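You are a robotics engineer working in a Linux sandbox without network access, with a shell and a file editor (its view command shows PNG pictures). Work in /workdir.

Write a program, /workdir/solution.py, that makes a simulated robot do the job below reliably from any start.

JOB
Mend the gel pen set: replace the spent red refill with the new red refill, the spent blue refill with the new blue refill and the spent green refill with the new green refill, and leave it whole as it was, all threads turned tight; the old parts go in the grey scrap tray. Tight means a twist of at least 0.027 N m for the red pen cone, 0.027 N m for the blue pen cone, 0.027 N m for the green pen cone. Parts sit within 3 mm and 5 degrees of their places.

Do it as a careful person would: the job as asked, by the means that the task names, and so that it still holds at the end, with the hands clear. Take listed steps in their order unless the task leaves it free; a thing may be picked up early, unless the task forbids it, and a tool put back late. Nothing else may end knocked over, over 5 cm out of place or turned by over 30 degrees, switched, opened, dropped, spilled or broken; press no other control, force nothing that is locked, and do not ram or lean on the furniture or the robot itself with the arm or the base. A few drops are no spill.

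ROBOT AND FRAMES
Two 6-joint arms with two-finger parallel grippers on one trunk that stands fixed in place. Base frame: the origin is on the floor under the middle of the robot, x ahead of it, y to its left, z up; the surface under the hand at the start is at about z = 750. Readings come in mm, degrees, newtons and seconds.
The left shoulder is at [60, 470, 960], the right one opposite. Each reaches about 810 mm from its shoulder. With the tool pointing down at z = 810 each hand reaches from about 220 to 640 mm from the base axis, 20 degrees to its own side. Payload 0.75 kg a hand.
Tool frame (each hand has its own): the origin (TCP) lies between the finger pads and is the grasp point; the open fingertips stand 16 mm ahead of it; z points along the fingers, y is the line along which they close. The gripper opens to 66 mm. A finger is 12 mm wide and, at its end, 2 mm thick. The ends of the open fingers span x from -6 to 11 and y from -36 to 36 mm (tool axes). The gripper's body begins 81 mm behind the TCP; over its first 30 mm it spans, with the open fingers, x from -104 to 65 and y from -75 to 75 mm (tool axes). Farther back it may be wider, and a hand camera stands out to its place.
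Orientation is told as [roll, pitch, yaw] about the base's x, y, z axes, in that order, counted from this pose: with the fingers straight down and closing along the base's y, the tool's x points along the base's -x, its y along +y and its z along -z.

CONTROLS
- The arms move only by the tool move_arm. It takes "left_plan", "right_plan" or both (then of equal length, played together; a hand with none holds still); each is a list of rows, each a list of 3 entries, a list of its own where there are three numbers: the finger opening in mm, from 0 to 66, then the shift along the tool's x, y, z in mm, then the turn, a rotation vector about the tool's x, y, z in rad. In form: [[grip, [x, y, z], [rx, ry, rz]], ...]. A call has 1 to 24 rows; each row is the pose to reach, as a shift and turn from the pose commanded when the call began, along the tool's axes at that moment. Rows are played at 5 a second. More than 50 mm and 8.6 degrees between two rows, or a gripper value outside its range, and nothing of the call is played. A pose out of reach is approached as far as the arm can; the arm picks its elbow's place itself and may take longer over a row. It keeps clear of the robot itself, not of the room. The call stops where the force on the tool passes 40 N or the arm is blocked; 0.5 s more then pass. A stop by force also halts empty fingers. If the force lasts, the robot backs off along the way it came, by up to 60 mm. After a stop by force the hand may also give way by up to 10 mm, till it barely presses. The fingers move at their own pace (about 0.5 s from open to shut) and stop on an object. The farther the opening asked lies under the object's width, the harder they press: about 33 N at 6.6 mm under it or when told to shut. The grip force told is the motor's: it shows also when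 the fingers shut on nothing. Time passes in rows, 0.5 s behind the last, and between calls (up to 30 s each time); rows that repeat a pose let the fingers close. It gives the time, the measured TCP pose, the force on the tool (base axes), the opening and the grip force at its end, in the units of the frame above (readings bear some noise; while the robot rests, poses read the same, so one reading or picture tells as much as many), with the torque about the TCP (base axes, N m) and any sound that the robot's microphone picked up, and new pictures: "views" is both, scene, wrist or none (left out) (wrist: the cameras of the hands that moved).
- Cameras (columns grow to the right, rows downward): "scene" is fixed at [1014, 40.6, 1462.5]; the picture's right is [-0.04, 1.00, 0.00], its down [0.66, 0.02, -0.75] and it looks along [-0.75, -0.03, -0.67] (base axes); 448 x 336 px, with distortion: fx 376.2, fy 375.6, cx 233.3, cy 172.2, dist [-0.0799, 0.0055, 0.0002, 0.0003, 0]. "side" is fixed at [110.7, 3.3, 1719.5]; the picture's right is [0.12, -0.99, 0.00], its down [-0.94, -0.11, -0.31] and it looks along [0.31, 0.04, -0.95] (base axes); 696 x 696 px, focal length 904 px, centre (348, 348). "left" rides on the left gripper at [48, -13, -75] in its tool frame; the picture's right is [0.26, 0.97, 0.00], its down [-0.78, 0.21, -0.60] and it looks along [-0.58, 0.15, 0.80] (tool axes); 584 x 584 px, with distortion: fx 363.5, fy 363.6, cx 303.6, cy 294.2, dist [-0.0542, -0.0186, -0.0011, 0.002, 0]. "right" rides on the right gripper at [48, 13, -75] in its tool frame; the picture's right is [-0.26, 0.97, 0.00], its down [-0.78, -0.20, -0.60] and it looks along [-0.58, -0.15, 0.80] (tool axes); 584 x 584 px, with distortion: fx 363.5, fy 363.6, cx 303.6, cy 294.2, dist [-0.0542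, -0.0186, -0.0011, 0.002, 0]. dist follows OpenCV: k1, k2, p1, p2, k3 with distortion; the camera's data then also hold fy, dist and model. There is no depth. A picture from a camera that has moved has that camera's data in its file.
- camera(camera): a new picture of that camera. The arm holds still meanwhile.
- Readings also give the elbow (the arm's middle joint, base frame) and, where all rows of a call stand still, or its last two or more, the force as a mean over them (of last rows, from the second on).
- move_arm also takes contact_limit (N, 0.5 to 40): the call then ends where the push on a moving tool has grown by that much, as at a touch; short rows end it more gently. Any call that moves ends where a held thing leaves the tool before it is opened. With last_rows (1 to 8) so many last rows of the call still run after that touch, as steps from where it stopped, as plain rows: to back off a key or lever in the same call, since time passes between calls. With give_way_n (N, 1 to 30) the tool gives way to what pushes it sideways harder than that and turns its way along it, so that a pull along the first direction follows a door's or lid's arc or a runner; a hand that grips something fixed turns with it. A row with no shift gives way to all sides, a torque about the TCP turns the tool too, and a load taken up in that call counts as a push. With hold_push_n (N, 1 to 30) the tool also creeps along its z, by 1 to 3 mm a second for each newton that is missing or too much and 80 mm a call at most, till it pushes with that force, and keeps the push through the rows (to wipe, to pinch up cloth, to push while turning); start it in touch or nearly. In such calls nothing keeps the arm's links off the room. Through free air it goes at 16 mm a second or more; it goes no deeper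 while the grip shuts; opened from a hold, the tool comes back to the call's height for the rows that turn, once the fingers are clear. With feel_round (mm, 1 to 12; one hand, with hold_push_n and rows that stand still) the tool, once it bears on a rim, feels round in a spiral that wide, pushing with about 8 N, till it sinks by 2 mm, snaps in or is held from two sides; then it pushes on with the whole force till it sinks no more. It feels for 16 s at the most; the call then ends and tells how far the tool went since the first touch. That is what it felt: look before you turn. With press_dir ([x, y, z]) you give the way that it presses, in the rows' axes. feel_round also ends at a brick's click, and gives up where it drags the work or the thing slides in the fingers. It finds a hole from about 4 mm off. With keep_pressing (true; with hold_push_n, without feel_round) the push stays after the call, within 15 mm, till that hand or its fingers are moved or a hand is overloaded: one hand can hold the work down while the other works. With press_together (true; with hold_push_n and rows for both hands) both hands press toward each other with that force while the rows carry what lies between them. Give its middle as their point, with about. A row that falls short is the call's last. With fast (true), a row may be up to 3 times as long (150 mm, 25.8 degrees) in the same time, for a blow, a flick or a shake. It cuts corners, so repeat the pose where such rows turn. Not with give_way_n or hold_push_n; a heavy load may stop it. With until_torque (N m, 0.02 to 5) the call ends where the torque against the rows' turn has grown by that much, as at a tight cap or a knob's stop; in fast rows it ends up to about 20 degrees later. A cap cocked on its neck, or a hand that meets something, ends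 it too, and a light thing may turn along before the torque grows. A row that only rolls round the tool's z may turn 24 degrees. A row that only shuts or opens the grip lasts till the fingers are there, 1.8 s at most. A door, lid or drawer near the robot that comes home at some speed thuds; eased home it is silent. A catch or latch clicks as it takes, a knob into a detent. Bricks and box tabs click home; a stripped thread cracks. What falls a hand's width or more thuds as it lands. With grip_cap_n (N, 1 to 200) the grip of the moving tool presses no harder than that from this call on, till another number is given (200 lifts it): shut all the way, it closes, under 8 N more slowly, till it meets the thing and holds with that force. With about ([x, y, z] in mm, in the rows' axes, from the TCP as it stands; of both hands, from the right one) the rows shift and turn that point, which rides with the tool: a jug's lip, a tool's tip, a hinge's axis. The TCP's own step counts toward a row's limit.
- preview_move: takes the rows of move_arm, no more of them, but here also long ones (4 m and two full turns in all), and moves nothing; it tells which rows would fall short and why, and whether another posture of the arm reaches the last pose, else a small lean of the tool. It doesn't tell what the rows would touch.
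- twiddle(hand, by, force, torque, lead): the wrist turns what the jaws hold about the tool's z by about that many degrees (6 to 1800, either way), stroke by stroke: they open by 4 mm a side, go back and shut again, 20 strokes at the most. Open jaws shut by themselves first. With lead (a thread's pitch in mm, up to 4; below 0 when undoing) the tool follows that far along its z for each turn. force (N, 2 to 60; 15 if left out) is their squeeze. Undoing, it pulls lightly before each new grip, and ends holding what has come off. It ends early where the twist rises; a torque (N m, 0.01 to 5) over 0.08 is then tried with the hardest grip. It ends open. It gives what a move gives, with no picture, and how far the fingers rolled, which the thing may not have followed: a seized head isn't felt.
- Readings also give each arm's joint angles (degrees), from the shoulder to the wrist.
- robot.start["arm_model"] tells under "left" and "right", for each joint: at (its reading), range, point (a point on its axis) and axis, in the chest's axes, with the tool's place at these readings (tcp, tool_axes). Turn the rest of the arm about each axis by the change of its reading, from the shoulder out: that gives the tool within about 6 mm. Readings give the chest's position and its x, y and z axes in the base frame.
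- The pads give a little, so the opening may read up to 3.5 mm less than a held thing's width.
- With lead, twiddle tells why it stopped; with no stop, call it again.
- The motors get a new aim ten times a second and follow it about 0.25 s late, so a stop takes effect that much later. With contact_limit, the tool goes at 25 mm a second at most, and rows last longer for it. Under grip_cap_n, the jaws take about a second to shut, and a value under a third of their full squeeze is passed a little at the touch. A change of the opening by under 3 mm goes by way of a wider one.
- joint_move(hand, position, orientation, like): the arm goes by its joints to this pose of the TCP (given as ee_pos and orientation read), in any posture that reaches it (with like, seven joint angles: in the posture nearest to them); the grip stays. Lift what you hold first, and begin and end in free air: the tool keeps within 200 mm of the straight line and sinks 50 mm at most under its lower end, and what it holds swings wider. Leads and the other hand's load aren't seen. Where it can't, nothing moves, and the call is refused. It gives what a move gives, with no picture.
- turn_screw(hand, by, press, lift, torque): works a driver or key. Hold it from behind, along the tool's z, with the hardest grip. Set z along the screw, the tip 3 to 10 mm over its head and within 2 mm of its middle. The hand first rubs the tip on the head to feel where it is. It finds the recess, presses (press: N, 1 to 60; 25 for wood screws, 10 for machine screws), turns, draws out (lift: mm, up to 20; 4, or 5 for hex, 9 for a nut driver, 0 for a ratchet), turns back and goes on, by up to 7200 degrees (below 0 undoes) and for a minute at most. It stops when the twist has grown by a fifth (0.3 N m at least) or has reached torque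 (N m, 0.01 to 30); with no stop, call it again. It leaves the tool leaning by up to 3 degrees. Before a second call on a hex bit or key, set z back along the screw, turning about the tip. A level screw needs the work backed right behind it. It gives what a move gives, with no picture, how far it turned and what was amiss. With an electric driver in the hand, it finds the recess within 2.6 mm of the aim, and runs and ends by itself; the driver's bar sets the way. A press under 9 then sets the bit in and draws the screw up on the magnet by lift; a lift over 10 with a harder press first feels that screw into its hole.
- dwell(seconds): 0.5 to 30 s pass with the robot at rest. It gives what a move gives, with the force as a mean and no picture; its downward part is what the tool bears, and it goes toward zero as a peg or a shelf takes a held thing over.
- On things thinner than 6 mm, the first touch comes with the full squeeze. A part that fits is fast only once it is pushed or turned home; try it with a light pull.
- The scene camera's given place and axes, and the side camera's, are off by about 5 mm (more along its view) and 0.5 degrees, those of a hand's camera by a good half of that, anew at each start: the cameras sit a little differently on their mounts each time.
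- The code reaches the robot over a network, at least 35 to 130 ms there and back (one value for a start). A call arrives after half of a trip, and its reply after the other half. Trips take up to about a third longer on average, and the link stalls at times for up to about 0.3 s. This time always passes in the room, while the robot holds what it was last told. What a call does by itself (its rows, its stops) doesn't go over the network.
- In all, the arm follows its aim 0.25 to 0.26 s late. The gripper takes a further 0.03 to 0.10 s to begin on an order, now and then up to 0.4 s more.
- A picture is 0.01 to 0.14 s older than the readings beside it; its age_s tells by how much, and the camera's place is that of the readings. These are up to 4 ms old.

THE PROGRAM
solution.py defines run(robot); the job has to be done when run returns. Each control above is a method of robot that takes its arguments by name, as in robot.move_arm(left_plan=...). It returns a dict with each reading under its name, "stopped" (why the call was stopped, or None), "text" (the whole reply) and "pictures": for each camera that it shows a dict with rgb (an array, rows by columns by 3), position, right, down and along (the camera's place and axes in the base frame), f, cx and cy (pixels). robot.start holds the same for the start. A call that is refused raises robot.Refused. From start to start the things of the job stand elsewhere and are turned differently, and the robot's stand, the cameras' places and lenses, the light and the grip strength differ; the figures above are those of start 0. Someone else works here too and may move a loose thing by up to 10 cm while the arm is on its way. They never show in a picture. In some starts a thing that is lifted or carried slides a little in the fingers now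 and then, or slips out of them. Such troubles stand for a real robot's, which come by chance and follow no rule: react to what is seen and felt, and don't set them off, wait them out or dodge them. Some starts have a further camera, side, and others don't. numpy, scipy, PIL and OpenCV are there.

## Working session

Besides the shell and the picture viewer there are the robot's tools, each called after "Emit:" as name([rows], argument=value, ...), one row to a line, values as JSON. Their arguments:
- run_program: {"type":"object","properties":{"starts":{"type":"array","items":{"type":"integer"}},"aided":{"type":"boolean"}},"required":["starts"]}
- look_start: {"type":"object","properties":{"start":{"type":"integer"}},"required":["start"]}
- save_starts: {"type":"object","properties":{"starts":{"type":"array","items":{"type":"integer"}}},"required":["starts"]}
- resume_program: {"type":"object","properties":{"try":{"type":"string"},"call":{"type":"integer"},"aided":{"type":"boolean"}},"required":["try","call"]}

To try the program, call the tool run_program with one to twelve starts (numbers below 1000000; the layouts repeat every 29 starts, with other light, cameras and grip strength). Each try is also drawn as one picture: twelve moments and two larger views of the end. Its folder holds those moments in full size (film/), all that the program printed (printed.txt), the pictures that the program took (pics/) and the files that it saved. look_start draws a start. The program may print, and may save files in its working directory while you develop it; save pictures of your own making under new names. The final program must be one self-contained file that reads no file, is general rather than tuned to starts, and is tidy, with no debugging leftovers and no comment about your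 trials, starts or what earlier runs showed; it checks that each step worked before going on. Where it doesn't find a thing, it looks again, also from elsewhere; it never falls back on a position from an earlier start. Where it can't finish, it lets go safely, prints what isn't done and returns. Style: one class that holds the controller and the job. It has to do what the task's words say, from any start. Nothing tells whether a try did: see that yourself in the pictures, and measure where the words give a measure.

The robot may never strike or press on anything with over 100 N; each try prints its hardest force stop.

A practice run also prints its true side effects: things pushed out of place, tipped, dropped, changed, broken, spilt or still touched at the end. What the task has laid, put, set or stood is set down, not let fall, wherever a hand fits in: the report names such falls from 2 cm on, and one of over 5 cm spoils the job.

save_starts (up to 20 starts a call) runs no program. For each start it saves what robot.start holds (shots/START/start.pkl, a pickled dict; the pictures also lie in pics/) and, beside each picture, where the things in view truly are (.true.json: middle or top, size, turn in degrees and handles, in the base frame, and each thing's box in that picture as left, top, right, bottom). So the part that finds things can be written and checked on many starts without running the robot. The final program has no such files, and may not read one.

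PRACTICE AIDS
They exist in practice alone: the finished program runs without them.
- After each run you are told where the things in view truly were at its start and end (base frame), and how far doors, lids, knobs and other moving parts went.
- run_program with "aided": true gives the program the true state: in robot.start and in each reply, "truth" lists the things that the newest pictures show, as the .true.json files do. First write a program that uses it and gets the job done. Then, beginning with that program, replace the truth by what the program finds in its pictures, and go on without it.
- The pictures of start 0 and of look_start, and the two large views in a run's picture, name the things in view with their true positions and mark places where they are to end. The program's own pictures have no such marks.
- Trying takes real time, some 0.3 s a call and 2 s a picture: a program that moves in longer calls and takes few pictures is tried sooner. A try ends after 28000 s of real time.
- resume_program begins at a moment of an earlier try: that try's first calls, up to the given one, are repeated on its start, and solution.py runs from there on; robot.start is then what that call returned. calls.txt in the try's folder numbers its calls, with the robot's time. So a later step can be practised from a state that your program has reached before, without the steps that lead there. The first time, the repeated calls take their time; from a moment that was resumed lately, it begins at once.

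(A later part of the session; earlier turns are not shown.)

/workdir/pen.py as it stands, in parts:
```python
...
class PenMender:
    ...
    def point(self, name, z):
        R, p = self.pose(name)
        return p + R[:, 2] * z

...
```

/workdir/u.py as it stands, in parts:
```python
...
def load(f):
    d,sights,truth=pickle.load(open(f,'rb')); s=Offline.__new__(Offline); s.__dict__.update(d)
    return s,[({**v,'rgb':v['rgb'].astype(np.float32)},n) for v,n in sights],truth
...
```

Emit:
run_program(starts=[196,197,198,199,200,201,202,203,204,205,206,207])

```text
start 196: the program ran to its end; ended at 1162 s after 1065 calls; force stops 0; side effects: none; picture: runs/041_start196/film.png
truly, at the start (base frame, mm): red pen barrel middle [460.0, 150.0, 827.0], turned -90.0 degrees; new red refill middle [400.0, 250.0, 823.0], turned -90.0 degrees; blue pen barrel middle [460.0, 80.0, 827.0], turned -90.0 degrees; new blue refill middle [400.0, 350.0, 823.0], turned -90.0 degrees; green pen barrel middle [460.0, 10.0, 827.0], turned -90.0 degrees; new green refill middle [400.0, 300.0, 823.0], turned -90.0 degrees; red pen cone middle [460.0, 150.0, 890.0], turned -90.0 degrees; red pen cap middle [460.0, 149.0, 897.0], turned -90.0 degrees; blue pen cone middle [460.0, 80.0, 890.0], turned -90.0 degrees; blue pen cap middle [460.0, 78.0, 897.0], turned -90.0 degrees; green pen cone middle [460.0, 10.0, 890.0], turned -90.0 degrees; green pen cap middle [460.0, 9.0, 897.0], turned -90.0 degrees; spent red refill middle [460.0, 150.0, 839.0], turned -90.0 degrees; spent green refill middle [460.0, 10.0, 839.0], turned -90.0 degrees; grey scrap tray top [390.0, -155.0, 763.0], turned -90.0 degrees; grey scrap tray middle [390.0, -155.0, 770.0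], turned -90.0 degrees
truly, at the end (base frame, mm): red pen barrel middle [461.0, 151.0, 827.0], turned -76.0 degrees; new red refill middle [461.0, 150.0, 839.0], turned -139.0 degrees; blue pen barrel middle [460.0, 81.0, 827.0], turned -81.0 degrees; new blue refill middle [460.0, 80.0, 839.0], turned -136.0 degrees; green pen barrel middle [460.0, 10.0, 827.0], turned -81.0 degrees; new green refill middle [460.0, 10.0, 839.0], turned -141.0 degrees; red pen cone middle [461.0, 151.0, 890.0], turned 91.0 degrees; red pen cap middle [461.0, 149.0, 897.0], turned -87.0 degrees; blue pen cone middle [460.0, 81.0, 890.0], turned 93.0 degrees; blue pen cap middle [460.0, 79.0, 897.0], turned -88.0 degrees; green pen cone middle [460.0, 10.0, 890.0], turned 91.0 degrees; green pen cap middle [460.0, 9.0, 897.0], turned -88.0 degrees; spent red refill middle [390.0, -139.0, 766.0], turned -91.0 degrees; spent blue refill middle [391.0, -158.0, 766.0], turned -87.0 degrees; spent green refill middle [390.0, -169.0, 766.0], turned -90.0 degrees; grey scrap tray top [390.0, -155.0, 763.0], turned -90.0 degrees
The red cone is tight: the wrist felt 0.080 N m after 769 degrees.
The blue cone is tight: the wrist felt 0.085 N m after 782 degrees.
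The green cone is tight: the wrist felt 0.086 N m after 788 degrees.
The red pen: mended.
The blue pen: mended.
The green pen: mended.

start 197: the program ran to its end; ended at 1141 s after 1037 calls; force stops 0; side effects: none; picture: runs/041_start197/film.png
truly, at the start (base frame, mm): red pen barrel middle [460.0, 100.0, 827.0], turned -90.0 degrees; new red refill middle [400.0, 200.0, 823.0], turned -90.0 degrees; blue pen barrel middle [460.0, 30.0, 827.0], turned -90.0 degrees; new blue refill middle [400.0, 300.0, 823.0], turned -90.0 degrees; green pen barrel middle [460.0, -40.0, 827.0], turned -90.0 degrees; new green refill middle [400.0, 250.0, 823.0], turned -90.0 degrees; red pen cone middle [460.0, 100.0, 890.0], turned -90.0 degrees; red pen cap middle [460.0, 99.0, 897.0], turned -90.0 degrees; blue pen cone middle [460.0, 30.0, 890.0], turned -90.0 degrees; blue pen cap middle [460.0, 29.0, 897.0], turned -90.0 degrees; green pen cone middle [460.0, -40.0, 890.0], turned -90.0 degrees; green pen cap middle [460.0, -41.0, 897.0], turned -90.0 degrees; spent red refill middle [460.0, 100.0, 839.0], turned -90.0 degrees; spent blue refill middle [460.0, 30.0, 839.0], turned -90.0 degrees; spent green refill middle [460.0, -40.0, 839.0], turned -90.0 degrees; grey scrap tray top [390.0, -205.0, 763.0], turned -90.0 degrees
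truly, at the end (base frame, mm): red pen barrel middle [460.0, 100.0, 827.0], turned -77.0 degrees; new red refill middle [461.0, 100.0, 839.0], turned -112.0 degrees; blue pen barrel middle [460.0, 31.0, 827.0], turned -81.0 degrees; new blue refill middle [461.0, 31.0, 839.0], turned -139.0 degrees; green pen barrel middle [461.0, -39.0, 827.0], turned -85.0 degrees; new green refill middle [461.0, -39.0, 839.0], turned -133.0 degrees; red pen cone middle [460.0, 100.0, 890.0], turned 91.0 degrees; red pen cap middle [460.0, 99.0, 897.0], turned -83.0 degrees; blue pen cone middle [460.0, 31.0, 890.0], turned 91.0 degrees; blue pen cap middle [460.0, 30.0, 897.0], turned -90.0 degrees; green pen cone middle [461.0, -39.0, 890.0], turned 88.0 degrees; green pen cap middle [461.0, -40.0, 897.0], turned -94.0 degrees; spent red refill middle [390.0, -187.0, 766.0], turned 89.0 degrees; spent blue refill middle [388.0, -206.0, 766.0], turned -90.0 degrees; spent green refill middle [392.0, -218.0, 766.0], turned -90.0 degrees; grey scrap tray top [390.0, -205.0, 763.0], turned -90.0 degrees
The red cone is tight: the wrist felt 0.127 N m after 780 degrees.
The blue cone is tight: the wrist felt 0.077 N m after 768 degrees.
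The green cone is tight: the wrist felt 0.082 N m after 778 degrees.
The red pen: mended.
The blue pen: mended.
The green pen: mended.

start 198: the program ran to its end; ended at 1177 s after 1101 calls; force stops 0; side effects: none; picture: runs/041_start198/film.png
truly, at the start (base frame, mm): red pen barrel middle [460.0, 100.0, 827.0], turned -90.0 degrees; new red refill middle [400.0, 200.0, 823.0], turned -90.0 degrees; blue pen barrel middle [460.0, 30.0, 827.0], turned -90.0 degrees; new blue refill middle [400.0, 300.0, 823.0], turned -90.0 degrees; green pen barrel middle [460.0, -40.0, 827.0], turned -90.0 degrees; new green refill middle [400.0, 250.0, 823.0], turned -90.0 degrees; red pen cone middle [460.0, 100.0, 890.0], turned -90.0 degrees; red pen cap middle [460.0, 99.0, 897.0], turned -90.0 degrees; blue pen cone middle [460.0, 30.0, 890.0], turned -90.0 degrees; blue pen cap middle [460.0, 28.0, 897.0], turned -90.0 degrees; green pen cone middle [460.0, -40.0, 890.0], turned -90.0 degrees; green pen cap middle [460.0, -41.0, 897.0], turned -90.0 degrees; spent red refill middle [460.0, 100.0, 839.0], turned -90.0 degrees; spent blue refill middle [460.0, 30.0, 839.0], turned -90.0 degrees; spent green refill middle [460.0, -40.0, 839.0], turned -90.0 degrees; grey scrap tray top [390.0, -205.0, 763.0], turned -90.0 degrees
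truly, at the end (base frame, mm): red pen barrel middle [460.0, 100.0, 827.0], turned -76.0 degrees; new red refill middle [460.0, 100.0, 839.0], turned -116.0 degrees; blue pen barrel middle [460.0, 31.0, 827.0], turned -81.0 degrees; new blue refill middle [460.0, 31.0, 839.0], turned -136.0 degrees; green pen barrel middle [460.0, -39.0, 827.0], turned -85.0 degrees; new green refill middle [460.0, -39.0, 839.0], turned -137.0 degrees; red pen cone middle [460.0, 100.0, 890.0], turned 107.0 degrees; red pen cap middle [460.0, 99.0, 897.0], turned -91.0 degrees; blue pen cone middle [461.0, 31.0, 890.0], turned 90.0 degrees; blue pen cap middle [461.0, 29.0, 897.0], turned -88.0 degrees; green pen cone middle [460.0, -39.0, 890.0], turned 89.0 degrees; green pen cap middle [460.0, -41.0, 897.0], turned -90.0 degrees; spent red refill middle [392.0, -189.0, 766.0], turned -90.0 degrees; spent blue refill middle [390.0, -205.0, 766.0], turned -90.0 degrees; spent green refill middle [388.0, -217.0, 766.0], turned -89.0 degrees; grey scrap tray top [390.0, -205.0, 763.0], turned -90.0 degrees
The red cone is tight: the wrist felt 0.085 N m after 761 degrees.
The blue cone is tight: the wrist felt 0.102 N m after 779 degrees.
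The green cone is tight: the wrist felt 0.063 N m after 759 degrees.
The red pen: mended.
The blue pen: mended.
The green pen: mended.

start 199: the program ran to its end; ended at 1167 s after 1042 calls; force stops 0; side effects: none; picture: runs/041_start199/film.png
truly, at the start (base frame, mm): red pen barrel middle [460.0, 0.0, 827.0], turned -90.0 degrees; new red refill middle [400.0, 100.0, 823.0], turned -90.0 degrees; blue pen barrel middle [460.0, -70.0, 827.0], turned -90.0 degrees; new blue refill middle [400.0, 200.0, 823.0], turned -90.0 degrees; green pen barrel middle [460.0, -140.0, 827.0], turned -90.0 degrees; new green refill middle [400.0, 150.0, 823.0], turned -90.0 degrees; red pen cone middle [460.0, 0.0, 890.0], turned -90.0 degrees; red pen cap middle [460.0, -1.0, 897.0], turned -90.0 degrees; blue pen cone middle [460.0, -70.0, 890.0], turned -90.0 degrees; blue pen cap middle [460.0, -72.0, 897.0], turned -90.0 degrees; green pen cone middle [460.0, -140.0, 890.0], turned -90.0 degrees; green pen cap middle [460.0, -141.0, 897.0], turned -90.0 degrees; spent red refill middle [460.0, 0.0, 839.0], turned -90.0 degrees; spent blue refill middle [460.0, -70.0, 839.0], turned -90.0 degrees; spent green refill middle [460.0, -140.0, 839.0], turned -90.0 degrees; grey scrap tray top [390.0, -305.0, 763.0], turned -90.0 degrees
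truly, at the end (base frame, mm): red pen barrel middle [461.0, 1.0, 827.0], turned -82.0 degrees; new red refill middle [461.0, 1.0, 839.0], turned -114.0 degrees; blue pen barrel middle [461.0, -69.0, 827.0], turned -86.0 degrees; new blue refill middle [460.0, -70.0, 839.0], turned -113.0 degrees; green pen barrel middle [461.0, -140.0, 827.0], turned -92.0 degrees; new green refill middle [460.0, -140.0, 839.0], turned -125.0 degrees; red pen cone middle [461.0, 1.0, 890.0], turned 90.0 degrees; red pen cap middle [461.0, -1.0, 897.0], turned -90.0 degrees; blue pen cone middle [461.0, -69.0, 890.0], turned 85.0 degrees; blue pen cap middle [461.0, -71.0, 897.0], turned -91.0 degrees; green pen cone middle [461.0, -140.0, 890.0], turned 88.0 degrees; green pen cap middle [460.0, -141.0, 897.0], turned -93.0 degrees; spent red refill middle [390.0, -295.0, 766.0], turned -90.0 degrees; spent blue refill middle [386.0, -307.0, 766.0], turned -91.0 degrees; spent green refill middle [383.0, -327.0, 766.0], turned -91.0 degrees; grey scrap tray top [390.0, -305.0, 763.0], turned -90.0 degrees
The red cone is tight: the wrist felt 0.100 N m after 766 degrees.
The blue cone is tight: the wrist felt 0.093 N m after 771 degrees.
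The green cone is tight: the wrist felt 0.078 N m after 771 degrees.
The red pen: mended.
The blue pen: mended.
The green pen: mended.

start 200: the program ran to its end; ended at 1168 s after 1090 calls; force stops 0; side effects: none; picture: runs/041_start200/film.png
truly, at the start (base frame, mm): red pen barrel middle [460.0, 150.0, 827.0], turned -90.0 degrees; new red refill middle [400.0, 250.0, 823.0], turned -90.0 degrees; blue pen barrel middle [460.0, 80.0, 827.0], turned -90.0 degrees; new blue refill middle [400.0, 350.0, 823.0], turned -90.0 degrees; green pen barrel middle [460.0, 10.0, 827.0], turned -90.0 degrees; new green refill middle [400.0, 300.0, 823.0], turned -90.0 degrees; red pen cone middle [460.0, 150.0, 890.0], turned -90.0 degrees; red pen cap middle [460.0, 149.0, 897.0], turned -90.0 degrees; blue pen cone middle [460.0, 80.0, 890.0], turned -90.0 degrees; blue pen cap middle [460.0, 79.0, 897.0], turned -90.0 degrees; green pen cone middle [460.0, 10.0, 890.0], turned -90.0 degrees; green pen cap middle [460.0, 9.0, 897.0], turned -90.0 degrees; spent red refill middle [460.0, 150.0, 839.0], turned -90.0 degrees; spent blue refill middle [460.0, 80.0, 839.0], turned -90.0 degrees; spent green refill middle [460.0, 10.0, 839.0], turned -90.0 degrees; grey scrap tray top [390.0, -155.0, 763.0], turned -90.0 degrees
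truly, at the end (base frame, mm): red pen barrel middle [460.0, 150.0, 827.0], turned -76.0 degrees; new red refill middle [461.0, 150.0, 839.0], turned -121.0 degrees; blue pen barrel middle [460.0, 81.0, 827.0], turned -78.0 degrees; new blue refill middle [460.0, 81.0, 839.0], turned -139.0 degrees; green pen barrel middle [460.0, 11.0, 827.0], turned -81.0 degrees; new green refill middle [461.0, 11.0, 839.0], turned -143.0 degrees; red pen cone middle [460.0, 150.0, 890.0], turned 91.0 degrees; red pen cap middle [460.0, 149.0, 897.0], turned -88.0 degrees; blue pen cone middle [460.0, 81.0, 890.0], turned 89.0 degrees; blue pen cap middle [460.0, 80.0, 897.0], turned -92.0 degrees; green pen cone middle [461.0, 11.0, 890.0], turned 87.0 degrees; green pen cap middle [461.0, 9.0, 897.0], turned -88.0 degrees; spent red refill middle [393.0, -136.0, 766.0], turned -90.0 degrees; spent blue refill middle [393.0, -156.0, 766.0], turned -89.0 degrees; spent green refill middle [391.0, -166.0, 766.0], turned -90.0 degrees; grey scrap tray top [390.0, -155.0, 763.0], turned -90.0 degrees
The red cone is tight: the wrist felt 0.110 N m after 788 degrees.
The blue cone is tight: the wrist felt 0.094 N m after 778 degrees.
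The green cone is tight: the wrist felt 0.092 N m after 783 degrees.
The red pen: mended.
The blue pen: mended.
The green pen: mended.

start 201: the program ran to its end; ended at 1155 s after 1083 calls; force stops 0; side effects: none; picture: runs/041_start201/film.png
truly, at the start (base frame, mm): red pen barrel middle [460.0, 100.0, 827.0], turned -90.0 degrees; new red refill middle [400.0, 200.0, 823.0], turned -90.0 degrees; blue pen barrel middle [460.0, 30.0, 827.0], turned -90.0 degrees; new blue refill middle [400.0, 300.0, 823.0], turned -90.0 degrees; green pen barrel middle [460.0, -40.0, 827.0], turned -90.0 degrees; new green refill middle [400.0, 250.0, 823.0], turned -90.0 degrees; red pen cone middle [460.0, 100.0, 890.0], turned -90.0 degrees; red pen cap middle [460.0, 99.0, 897.0], turned -90.0 degrees; blue pen cone middle [460.0, 30.0, 890.0], turned -90.0 degrees; blue pen cap middle [460.0, 29.0, 897.0], turned -90.0 degrees; green pen cone middle [460.0, -40.0, 890.0], turned -90.0 degrees; green pen cap middle [460.0, -41.0, 897.0], turned -90.0 degrees; spent red refill middle [460.0, 100.0, 839.0], turned -90.0 degrees; spent blue refill middle [460.0, 30.0, 839.0], turned -90.0 degrees; spent green refill middle [460.0, -40.0, 839.0], turned -90.0 degrees; grey scrap tray top [390.0, -205.0, 763.0], turned -90.0 degrees
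truly, at the end (base frame, mm): red pen barrel middle [460.0, 101.0, 827.0], turned -79.0 degrees; new red refill middle [461.0, 100.0, 839.0], turned -116.0 degrees; blue pen barrel middle [461.0, 31.0, 827.0], turned -83.0 degrees; new blue refill middle [461.0, 31.0, 839.0], turned -139.0 degrees; green pen barrel middle [461.0, -40.0, 827.0], turned -86.0 degrees; new green refill middle [461.0, -40.0, 839.0], turned -138.0 degrees; red pen cone middle [460.0, 101.0, 890.0], turned 88.0 degrees; red pen cap middle [460.0, 99.0, 897.0], turned -89.0 degrees; blue pen cone middle [461.0, 31.0, 890.0], turned 88.0 degrees; blue pen cap middle [461.0, 29.0, 897.0], turned -90.0 degrees; green pen cone middle [461.0, -40.0, 890.0], turned 89.0 degrees; green pen cap middle [461.0, -41.0, 897.0], turned -91.0 degrees; spent red refill middle [391.0, -195.0, 766.0], turned -90.0 degrees; spent blue refill middle [391.0, -212.0, 766.0], turned -90.0 degrees; spent green refill middle [381.0, -227.0, 766.0], turned -90.0 degrees; grey scrap tray top [390.0, -205.0, 763.0], turned -90.0 degrees
The red cone is tight: the wrist felt 0.147 N m after 776 degrees.
The blue cone is tight: the wrist felt 0.095 N m after 778 degrees.
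The green cone is tight: the wrist felt 0.094 N m after 761 degrees.
The red pen: mended.
The blue pen: mended.
The green pen: mended.

start 202: the program ran to its end; ended at 1187 s after 1031 calls; force stops 0; side effects: none; picture: runs/041_start202/film.png
truly, at the start (base frame, mm): red pen barrel middle [460.0, 150.0, 827.0], turned -90.0 degrees; new red refill middle [400.0, 250.0, 823.0], turned -90.0 degrees; blue pen barrel middle [460.0, 80.0, 827.0], turned -90.0 degrees; new blue refill middle [400.0, 350.0, 823.0], turned -90.0 degrees; green pen barrel middle [460.0, 10.0, 827.0], turned -90.0 degrees; new green refill middle [400.0, 300.0, 823.0], turned -90.0 degrees; red pen cap middle [460.0, 149.0, 897.0], turned -90.0 degrees; blue pen cone middle [460.0, 80.0, 890.0], turned -90.0 degrees; blue pen cap middle [460.0, 78.0, 897.0], turned -90.0 degrees; green pen cone middle [460.0, 10.0, 890.0], turned -90.0 degrees; green pen cap middle [460.0, 9.0, 897.0], turned -90.0 degrees; spent blue refill middle [460.0, 80.0, 839.0], turned -90.0 degrees; spent green refill middle [460.0, 10.0, 839.0], turned -90.0 degrees; grey scrap tray top [390.0, -155.0, 763.0], turned -90.0 degrees; grey scrap tray middle [390.0, -155.0, 770.0], turned -90.0 degrees; pen stand middle [460.0, 80.0, 781.0], turned -90.0 degrees
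truly, at the end (base frame, mm): red pen barrel middle [460.0, 150.0, 827.0], turned -76.0 degrees; new red refill middle [460.0, 150.0, 839.0], turned -122.0 degrees; blue pen barrel middle [461.0, 81.0, 827.0], turned -79.0 degrees; new blue refill middle [461.0, 80.0, 839.0], turned -135.0 degrees; green pen barrel middle [461.0, 11.0, 827.0], turned -81.0 degrees; new green refill middle [461.0, 11.0, 839.0], turned -144.0 degrees; red pen cone middle [460.0, 150.0, 890.0], turned 89.0 degrees; red pen cap middle [460.0, 149.0, 897.0], turned -88.0 degrees; blue pen cone middle [461.0, 81.0, 890.0], turned 90.0 degrees; blue pen cap middle [461.0, 79.0, 897.0], turned -92.0 degrees; green pen cone middle [461.0, 11.0, 890.0], turned 86.0 degrees; green pen cap middle [461.0, 9.0, 897.0], turned -89.0 degrees; spent red refill middle [392.0, -140.0, 766.0], turned -89.0 degrees; spent blue refill middle [389.0, -153.0, 766.0], turned -89.0 degrees; spent green refill middle [386.0, -166.0, 766.0], turned -90.0 degrees; grey scrap tray top [390.0, -155.0, 763.0], turned -90.0 degrees
The red cone is tight: the wrist felt 0.067 N m after 785 degrees.
The blue cone is tight: the wrist felt 0.071 N m after 782 degrees.
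The green cone is tight: the wrist felt 0.096 N m after 781 degrees.
The red pen: mended.
The blue pen: mended.
The green pen: mended.

start 203: the program ran to its end; ended at 1163 s after 1082 calls; force stops 0; side effects: none; picture: runs/041_start203/film.png
truly, at the start (base frame, mm): red pen barrel middle [460.0, 100.0, 827.0], turned -90.0 degrees; new red refill middle [400.0, 200.0, 823.0], turned -90.0 degrees; blue pen barrel middle [460.0, 30.0, 827.0], turned -90.0 degrees; new blue refill middle [400.0, 300.0, 823.0], turned -90.0 degrees; green pen barrel middle [460.0, -40.0, 827.0], turned -90.0 degrees; new green refill middle [400.0, 250.0, 823.0], turned -90.0 degrees; red pen cone middle [460.0, 100.0, 890.0], turned -90.0 degrees; red pen cap middle [460.0, 99.0, 897.0], turned -90.0 degrees; blue pen cone middle [460.0, 30.0, 890.0], turned -90.0 degrees; blue pen cap middle [460.0, 29.0, 897.0], turned -90.0 degrees; green pen cone middle [460.0, -40.0, 890.0], turned -90.0 degrees; green pen cap middle [460.0, -41.0, 897.0], turned -90.0 degrees; spent red refill middle [460.0, 100.0, 839.0], turned -90.0 degrees; spent blue refill middle [460.0, 30.0, 839.0], turned -90.0 degrees; spent green refill middle [460.0, -40.0, 839.0], turned -90.0 degrees; grey scrap tray top [390.0, -205.0, 763.0], turned -90.0 degrees
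truly, at the end (base frame, mm): red pen barrel middle [461.0, 101.0, 827.0], turned -78.0 degrees; new red refill middle [461.0, 100.0, 839.0], turned -114.0 degrees; blue pen barrel middle [460.0, 31.0, 827.0], turned -81.0 degrees; new blue refill middle [460.0, 30.0, 839.0], turned -138.0 degrees; green pen barrel middle [460.0, -39.0, 827.0], turned -85.0 degrees; new green refill middle [461.0, -39.0, 839.0], turned -150.0 degrees; red pen cone middle [461.0, 101.0, 890.0], turned 90.0 degrees; red pen cap middle [461.0, 99.0, 897.0], turned -88.0 degrees; blue pen cone middle [460.0, 31.0, 890.0], turned 85.0 degrees; blue pen cap middle [460.0, 29.0, 897.0], turned -90.0 degrees; green pen cone middle [460.0, -39.0, 890.0], turned 84.0 degrees; green pen cap middle [460.0, -41.0, 897.0], turned -90.0 degrees; spent red refill middle [392.0, -191.0, 766.0], turned -91.0 degrees; spent blue refill middle [391.0, -210.0, 766.0], turned -90.0 degrees; spent green refill middle [391.0, -222.0, 766.0], turned -87.0 degrees; grey scrap tray top [390.0, -205.0, 763.0], turned -90.0 degrees
The red cone is tight: the wrist felt 0.059 N m after 827 degrees.
The blue cone is tight: the wrist felt 0.063 N m after 761 degrees.
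The green cone is tight: the wrist felt 0.112 N m after 768 degrees.
The red pen: mended.
The blue pen: mended.
The green pen: mended.

start 204: the program ran to its end; ended at 1300 s after 1167 calls; force stops 0; side effects: none; picture: runs/041_start204/film.png
truly, at the start (base frame, mm): red pen barrel middle [460.0, 0.0, 827.0], turned -90.0 degrees; new red refill middle [400.0, 100.0, 823.0], turned -90.0 degrees; blue pen barrel middle [460.0, -70.0, 827.0], turned -90.0 degrees; new blue refill middle [400.0, 200.0, 823.0], turned -90.0 degrees; green pen barrel middle [460.0, -140.0, 827.0], turned -90.0 degrees; new green refill middle [400.0, 150.0, 823.0], turned -90.0 degrees; red pen cone middle [460.0, 0.0, 890.0], turned -90.0 degrees; red pen cap middle [460.0, -1.0, 897.0], turned -90.0 degrees; blue pen cap middle [460.0, -72.0, 897.0], turned -90.0 degrees; green pen cone middle [460.0, -140.0, 890.0], turned -90.0 degrees; green pen cap middle [460.0, -141.0, 897.0], turned -90.0 degrees; spent red refill middle [460.0, 0.0, 839.0], turned -90.0 degrees; spent green refill middle [460.0, -140.0, 839.0], turned -90.0 degrees; grey scrap tray top [390.0, -305.0, 763.0], turned -90.0 degrees; gel pen work board middle [400.0, -70.0, 774.0], turned -90.0 degrees; pen stand middle [460.0, -70.0, 781.0], turned -90.0 degrees
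truly, at the end (base frame, mm): red pen barrel middle [460.0, 0.0, 827.0], turned -83.0 degrees; new red refill middle [461.0, 1.0, 839.0], turned -113.0 degrees; blue pen barrel middle [461.0, -70.0, 827.0], turned -89.0 degrees; new blue refill middle [461.0, -70.0, 839.0], turned -122.0 degrees; green pen barrel middle [461.0, -140.0, 827.0], turned -94.0 degrees; new green refill middle [461.0, -139.0, 839.0], turned -125.0 degrees; red pen cone middle [461.0, 0.0, 890.0], turned 90.0 degrees; red pen cap middle [460.0, -1.0, 897.0], turned -91.0 degrees; blue pen cone middle [461.0, -70.0, 890.0], turned 136.0 degrees; blue pen cap middle [461.0, -71.0, 897.0], turned -84.0 degrees; green pen cone middle [461.0, -140.0, 890.0], turned 84.0 degrees; green pen cap middle [461.0, -141.0, 897.0], turned -94.0 degrees; spent red refill middle [391.0, -285.0, 766.0], turned -91.0 degrees; spent blue refill middle [394.0, -302.0, 766.0], turned -90.0 degrees; spent green refill middle [393.0, -319.0, 766.0], turned -90.0 degrees; grey scrap tray top [390.0, -305.0, 763.0], turned -90.0 degrees
truly, parts that move: pen drawer slides from 0 (shut) to 300 (open) mm: 0 at the start, 0 to 0 on the way, 0 at the end
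The red cone is tight: the wrist felt 0.095 N m after 767 degrees.
Trouble with the blue pen: the blue cone is not where it was.
The blue cone is tight: the wrist felt 0.130 N m after 793 degrees.
The green cone is tight: the wrist felt 0.070 N m after 779 degrees.
The red pen: mended.
The blue pen: mended.
The green pen: mended.

start 205: the program ran to its end; ended at 1253 s after 1131 calls; force stops 0; side effects: none; picture: runs/041_start205/film.png
truly, at the start (base frame, mm): red pen barrel middle [460.0, 150.0, 827.0], turned -90.0 degrees; new red refill middle [400.0, 250.0, 823.0], turned -90.0 degrees; blue pen barrel middle [460.0, 80.0, 827.0], turned -90.0 degrees; new blue refill middle [400.0, 350.0, 823.0], turned -90.0 degrees; green pen barrel middle [460.0, 10.0, 827.0], turned -90.0 degrees; new green refill middle [400.0, 300.0, 823.0], turned -90.0 degrees; red pen cone middle [460.0, 150.0, 890.0], turned -90.0 degrees; red pen cap middle [460.0, 149.0, 897.0], turned -90.0 degrees; blue pen cone middle [460.0, 80.0, 890.0], turned -90.0 degrees; blue pen cap middle [460.0, 79.0, 897.0], turned -90.0 degrees; green pen cone middle [460.0, 10.0, 890.0], turned -90.0 degrees; green pen cap middle [460.0, 9.0, 897.0], turned -90.0 degrees; spent red refill middle [460.0, 150.0, 839.0], turned -90.0 degrees; spent blue refill middle [460.0, 80.0, 839.0], turned -90.0 degrees; spent green refill middle [460.0, 10.0, 839.0], turned -90.0 degrees; grey scrap tray top [390.0, -155.0, 763.0], turned -90.0 degrees
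truly, at the end (base frame, mm): red pen barrel middle [460.0, 150.0, 827.0], turned -78.0 degrees; new red refill middle [461.0, 150.0, 839.0], turned -120.0 degrees; blue pen barrel middle [461.0, 81.0, 827.0], turned -79.0 degrees; new blue refill middle [461.0, 81.0, 839.0], turned -136.0 degrees; green pen barrel middle [460.0, 11.0, 827.0], turned -81.0 degrees; new green refill middle [461.0, 10.0, 839.0], turned -154.0 degrees; red pen cone middle [460.0, 150.0, 890.0], turned 93.0 degrees; red pen cap middle [460.0, 149.0, 897.0], turned -88.0 degrees; blue pen cone middle [461.0, 81.0, 890.0], turned 91.0 degrees; blue pen cap middle [461.0, 80.0, 897.0], turned -87.0 degrees; green pen cone middle [460.0, 11.0, 890.0], turned 91.0 degrees; green pen cap middle [461.0, 9.0, 897.0], turned -90.0 degrees; spent red refill middle [392.0, -138.0, 766.0], turned -90.0 degrees; spent blue refill middle [391.0, -154.0, 766.0], turned -89.0 degrees; spent green refill middle [390.0, -170.0, 766.0], turned -89.0 degrees; grey scrap tray top [390.0, -155.0, 763.0], turned -90.0 degrees
The red cone is tight: the wrist felt 0.045 N m after 786 degrees.
The blue cone is tight: the wrist felt 0.116 N m after 770 degrees.
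The green cone is tight: the wrist felt 0.067 N m after 786 degrees.
The red pen: mended.
The blue pen: mended.
The green pen: mended.

start 206: the program ran to its end; ended at 1213 s after 1115 calls; force stops 0; side effects: none; picture: runs/041_start206/film.png
truly, at the start (base frame, mm): red pen barrel middle [460.0, 100.0, 827.0], turned -90.0 degrees; new red refill middle [400.0, 200.0, 823.0], turned -90.0 degrees; blue pen barrel middle [460.0, 30.0, 827.0], turned -90.0 degrees; new blue refill middle [400.0, 300.0, 823.0], turned -90.0 degrees; green pen barrel middle [460.0, -40.0, 827.0], turned -90.0 degrees; new green refill middle [400.0, 250.0, 823.0], turned -90.0 degrees; red pen cone middle [460.0, 100.0, 890.0], turned -90.0 degrees; red pen cap middle [460.0, 99.0, 897.0], turned -90.0 degrees; blue pen cone middle [460.0, 30.0, 890.0], turned -90.0 degrees; blue pen cap middle [460.0, 29.0, 897.0], turned -90.0 degrees; green pen cone middle [460.0, -40.0, 890.0], turned -90.0 degrees; green pen cap middle [460.0, -41.0, 897.0], turned -90.0 degrees; spent red refill middle [460.0, 100.0, 839.0], turned -90.0 degrees; spent blue refill middle [460.0, 30.0, 839.0], turned -90.0 degrees; spent green refill middle [460.0, -40.0, 839.0], turned -90.0 degrees; grey scrap tray top [390.0, -205.0, 763.0], turned -90.0 degrees
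truly, at the end (base frame, mm): red pen barrel middle [460.0, 100.0, 827.0], turned -77.0 degrees; new red refill middle [460.0, 100.0, 839.0], turned -113.0 degrees; blue pen barrel middle [460.0, 31.0, 827.0], turned -81.0 degrees; new blue refill middle [461.0, 30.0, 839.0], turned -138.0 degrees; green pen barrel middle [461.0, -39.0, 827.0], turned -84.0 degrees; new green refill middle [460.0, -39.0, 839.0], turned -140.0 degrees; red pen cone middle [460.0, 100.0, 890.0], turned 93.0 degrees; red pen cap middle [460.0, 99.0, 897.0], turned -87.0 degrees; blue pen cone middle [460.0, 31.0, 890.0], turned 88.0 degrees; blue pen cap middle [460.0, 29.0, 897.0], turned -91.0 degrees; green pen cone middle [461.0, -39.0, 890.0], turned 80.0 degrees; green pen cap middle [461.0, -41.0, 897.0], turned -94.0 degrees; spent red refill middle [396.0, -194.0, 766.0], turned -90.0 degrees; spent blue refill middle [393.0, -208.0, 766.0], turned -87.0 degrees; spent green refill middle [388.0, -223.0, 766.0], turned -90.0 degrees; grey scrap tray top [390.0, -205.0, 763.0], turned -90.0 degrees
The red cone is tight: the wrist felt 0.071 N m after 762 degrees.
The blue cone is tight: the wrist felt 0.071 N m after 777 degrees.
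The green cone is tight: the wrist felt 0.067 N m after 758 degrees.
The red pen: mended.
The blue pen: mended.
The green pen: mended.

start 207: the program ran to its end; ended at 1132 s after 1066 calls; force stops 0; side effects: none; picture: runs/041_start207/film.png
truly, at the start (base frame, mm): red pen barrel middle [460.0, 150.0, 827.0], turned -90.0 degrees; new red refill middle [400.0, 250.0, 823.0], turned -90.0 degrees; blue pen barrel middle [460.0, 80.0, 827.0], turned -90.0 degrees; new blue refill middle [400.0, 350.0, 823.0], turned -90.0 degrees; green pen barrel middle [460.0, 10.0, 827.0], turned -90.0 degrees; new green refill middle [400.0, 300.0, 823.0], turned -90.0 degrees; red pen cone middle [460.0, 150.0, 890.0], turned -90.0 degrees; red pen cap middle [460.0, 149.0, 897.0], turned -90.0 degrees; blue pen cone middle [460.0, 80.0, 890.0], turned -90.0 degrees; blue pen cap middle [460.0, 78.0, 897.0], turned -90.0 degrees; green pen cone middle [460.0, 10.0, 890.0], turned -90.0 degrees; green pen cap middle [460.0, 9.0, 897.0], turned -90.0 degrees; spent red refill middle [460.0, 150.0, 839.0], turned -90.0 degrees; spent blue refill middle [460.0, 80.0, 839.0], turned -90.0 degrees; spent green refill middle [460.0, 10.0, 839.0], turned -90.0 degrees; grey scrap tray top [390.0, -155.0, 763.0], turned -90.0 degrees
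truly, at the end (base frame, mm): red pen barrel middle [460.0, 150.0, 827.0], turned -75.0 degrees; new red refill middle [460.0, 150.0, 839.0], turned -118.0 degrees; blue pen barrel middle [460.0, 81.0, 827.0], turned -78.0 degrees; new blue refill middle [460.0, 81.0, 839.0], turned -140.0 degrees; green pen barrel middle [460.0, 11.0, 827.0], turned -81.0 degrees; new green refill middle [460.0, 11.0, 839.0], turned -141.0 degrees; red pen cone middle [460.0, 150.0, 890.0], turned 91.0 degrees; red pen cap middle [460.0, 149.0, 897.0], turned -89.0 degrees; blue pen cone middle [460.0, 81.0, 890.0], turned 86.0 degrees; blue pen cap middle [460.0, 79.0, 897.0], turned -91.0 degrees; green pen cone middle [460.0, 11.0, 890.0], turned 91.0 degrees; green pen cap middle [460.0, 9.0, 897.0], turned -91.0 degrees; spent red refill middle [392.0, -140.0, 765.0], turned -90.0 degrees; spent blue refill middle [390.0, -152.0, 766.0], turned -90.0 degrees; spent green refill middle [387.0, -169.0, 766.0], turned -89.0 degrees; grey scrap tray top [390.0, -155.0, 763.0], turned -90.0 degrees
The red cone is tight: the wrist felt 0.068 N m after 784 degrees.
The blue cone is tight: the wrist felt 0.054 N m after 790 degrees.
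The green cone is tight: the wrist felt 0.103 N m after 767 degrees.
The red pen: mended.
The blue pen: mended.
The green pen: mended.
```

```bash
cd /workdir && cmp solution.py runs/041_start204/solution.py && echo same; cd runs/041_start204 && head -3 calls.txt | cut -c1-160; python - <<'E'
import json,glob,numpy as np
out=[]
for f in sorted(glob.glob('pics/*_left.json'),key=lambda f:int(f.split('/')[1].split('_')[0])):
    j=json.load(open(f)); p=j['position']
    out.append((int(f.split('/')[1].split('_')[0]),np.round(p).astype(int).tolist()))
print(len(out)); print([o for o in out if o[1][2]>1090 and o[1][0]<300 or o[1][2]<900][:80])
E
```

```text
same
1 4.8 s move_arm
2 4.9 s camera
3 5.2 s camera
225
[(0, [233, 56, 1149]), (6, [189, 157, 1098]), (7, [189, 157, 1098]), (8, [189, 157, 1098]), (58, [301, 181, 888]), (113, [305, 137, 873]), (121, [302, 136, 896]), (261, [305, 132, 856]), (265, [304, 132, 874]), (330, [302, 184, 874]), (335, [303, 184, 893]), (434, [302, 183, 886]), (482, [302, 134, 869]), (488, [300, 134, 893]), (693, [301, 132, 856]), (694, [301, 132, 856]), (700, [276, -16, 1091]), (702, [198, 274, 1113]), (704, [203, 224, 1111]), (705, [203, 224, 1111]), (711, [287, 42, 881]), (713, [283, 41, 831]), (717, [283, 41, 850]), (722, [302, 102, 846]), (728, [301, 105, 872]), (745, [300, 132, 856]), (751, [302, 132, 874]), (809, [300, 182, 872]), (812, [300, 182, 895]), (919, [300, 181, 889]), (966, [299, 136, 871]), (973, [300, 135, 894]), (1102, [298, 133, 856]), (1106, [299, 133, 878]), (1164, [298, 185, 871]), (1168, [298, 184, 892])]
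```

View /workdir/runs/041_start204/film.png

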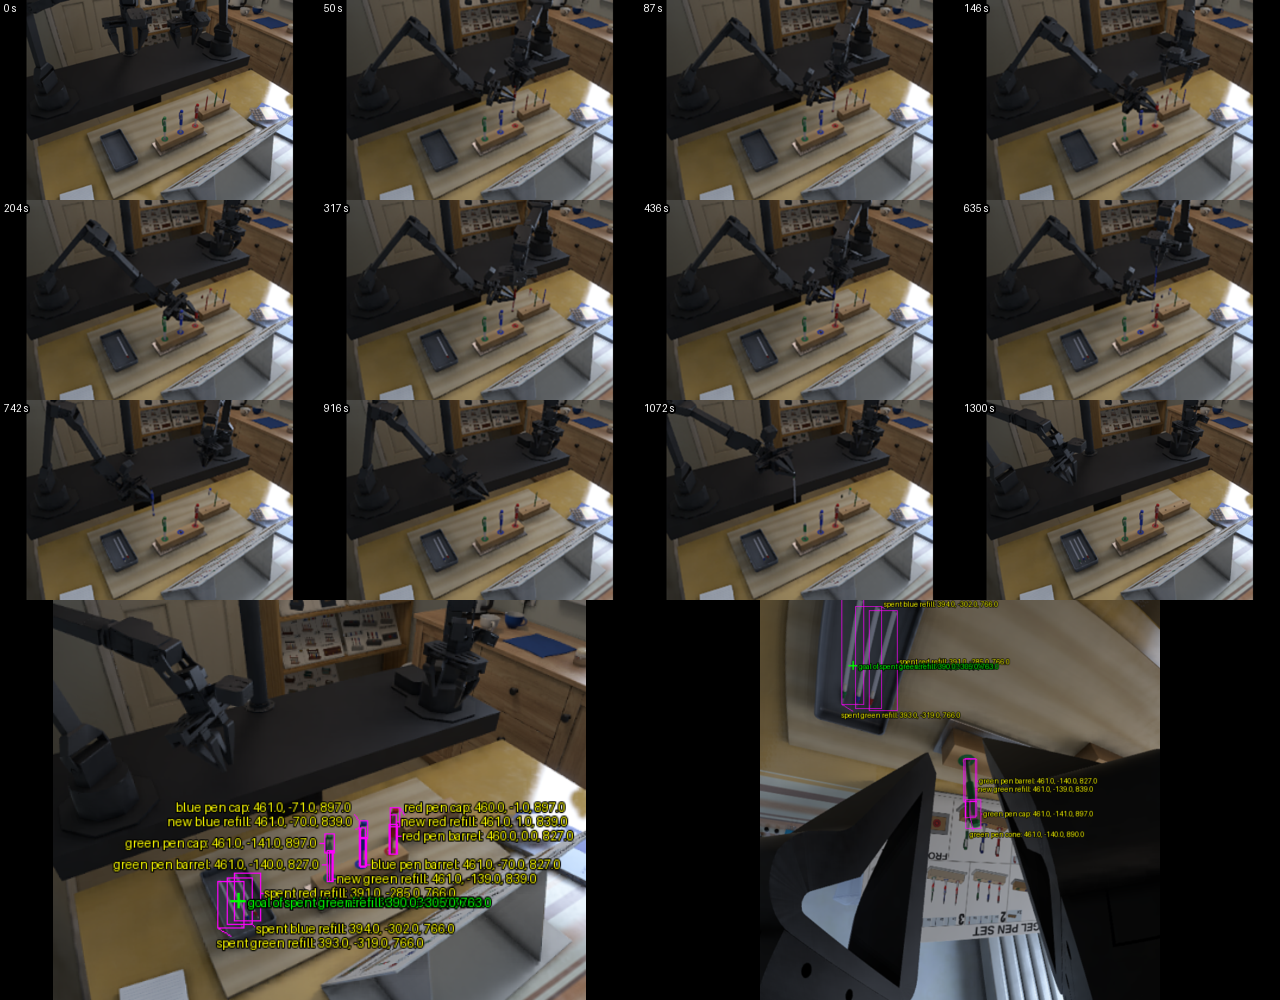

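```bash
cd /workdir && python - <<'E'
from PIL import Image, ImageDraw
ns=(488,693,705,711)
m=Image.new('RGB',(4*400,400))
for i,n in enumerate(ns):
    im=Image.open(f'runs/041_start204/pics/{n:03d}_left.png').convert('RGB').point(lambda v:min(255,int(v*1.5))).resize((400,400)); ImageDraw.Draw(im).text((5,5),str(n),fill='yellow'); m.paste(im,(400*i,0))
m.save('m204.png')
E
```

```text
(no output)
```

View /workdir/m204.png

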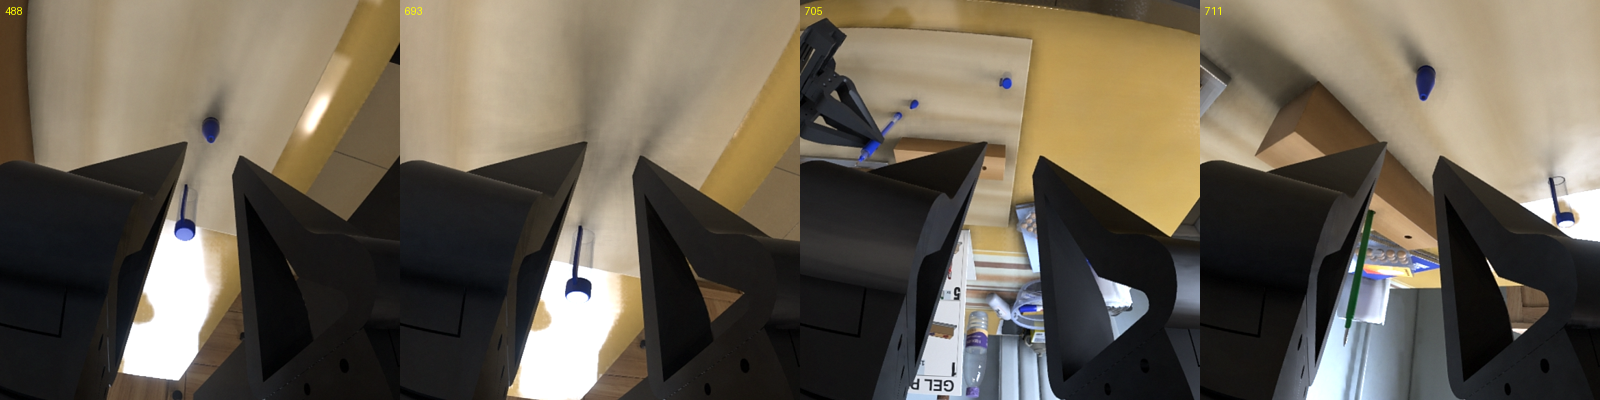

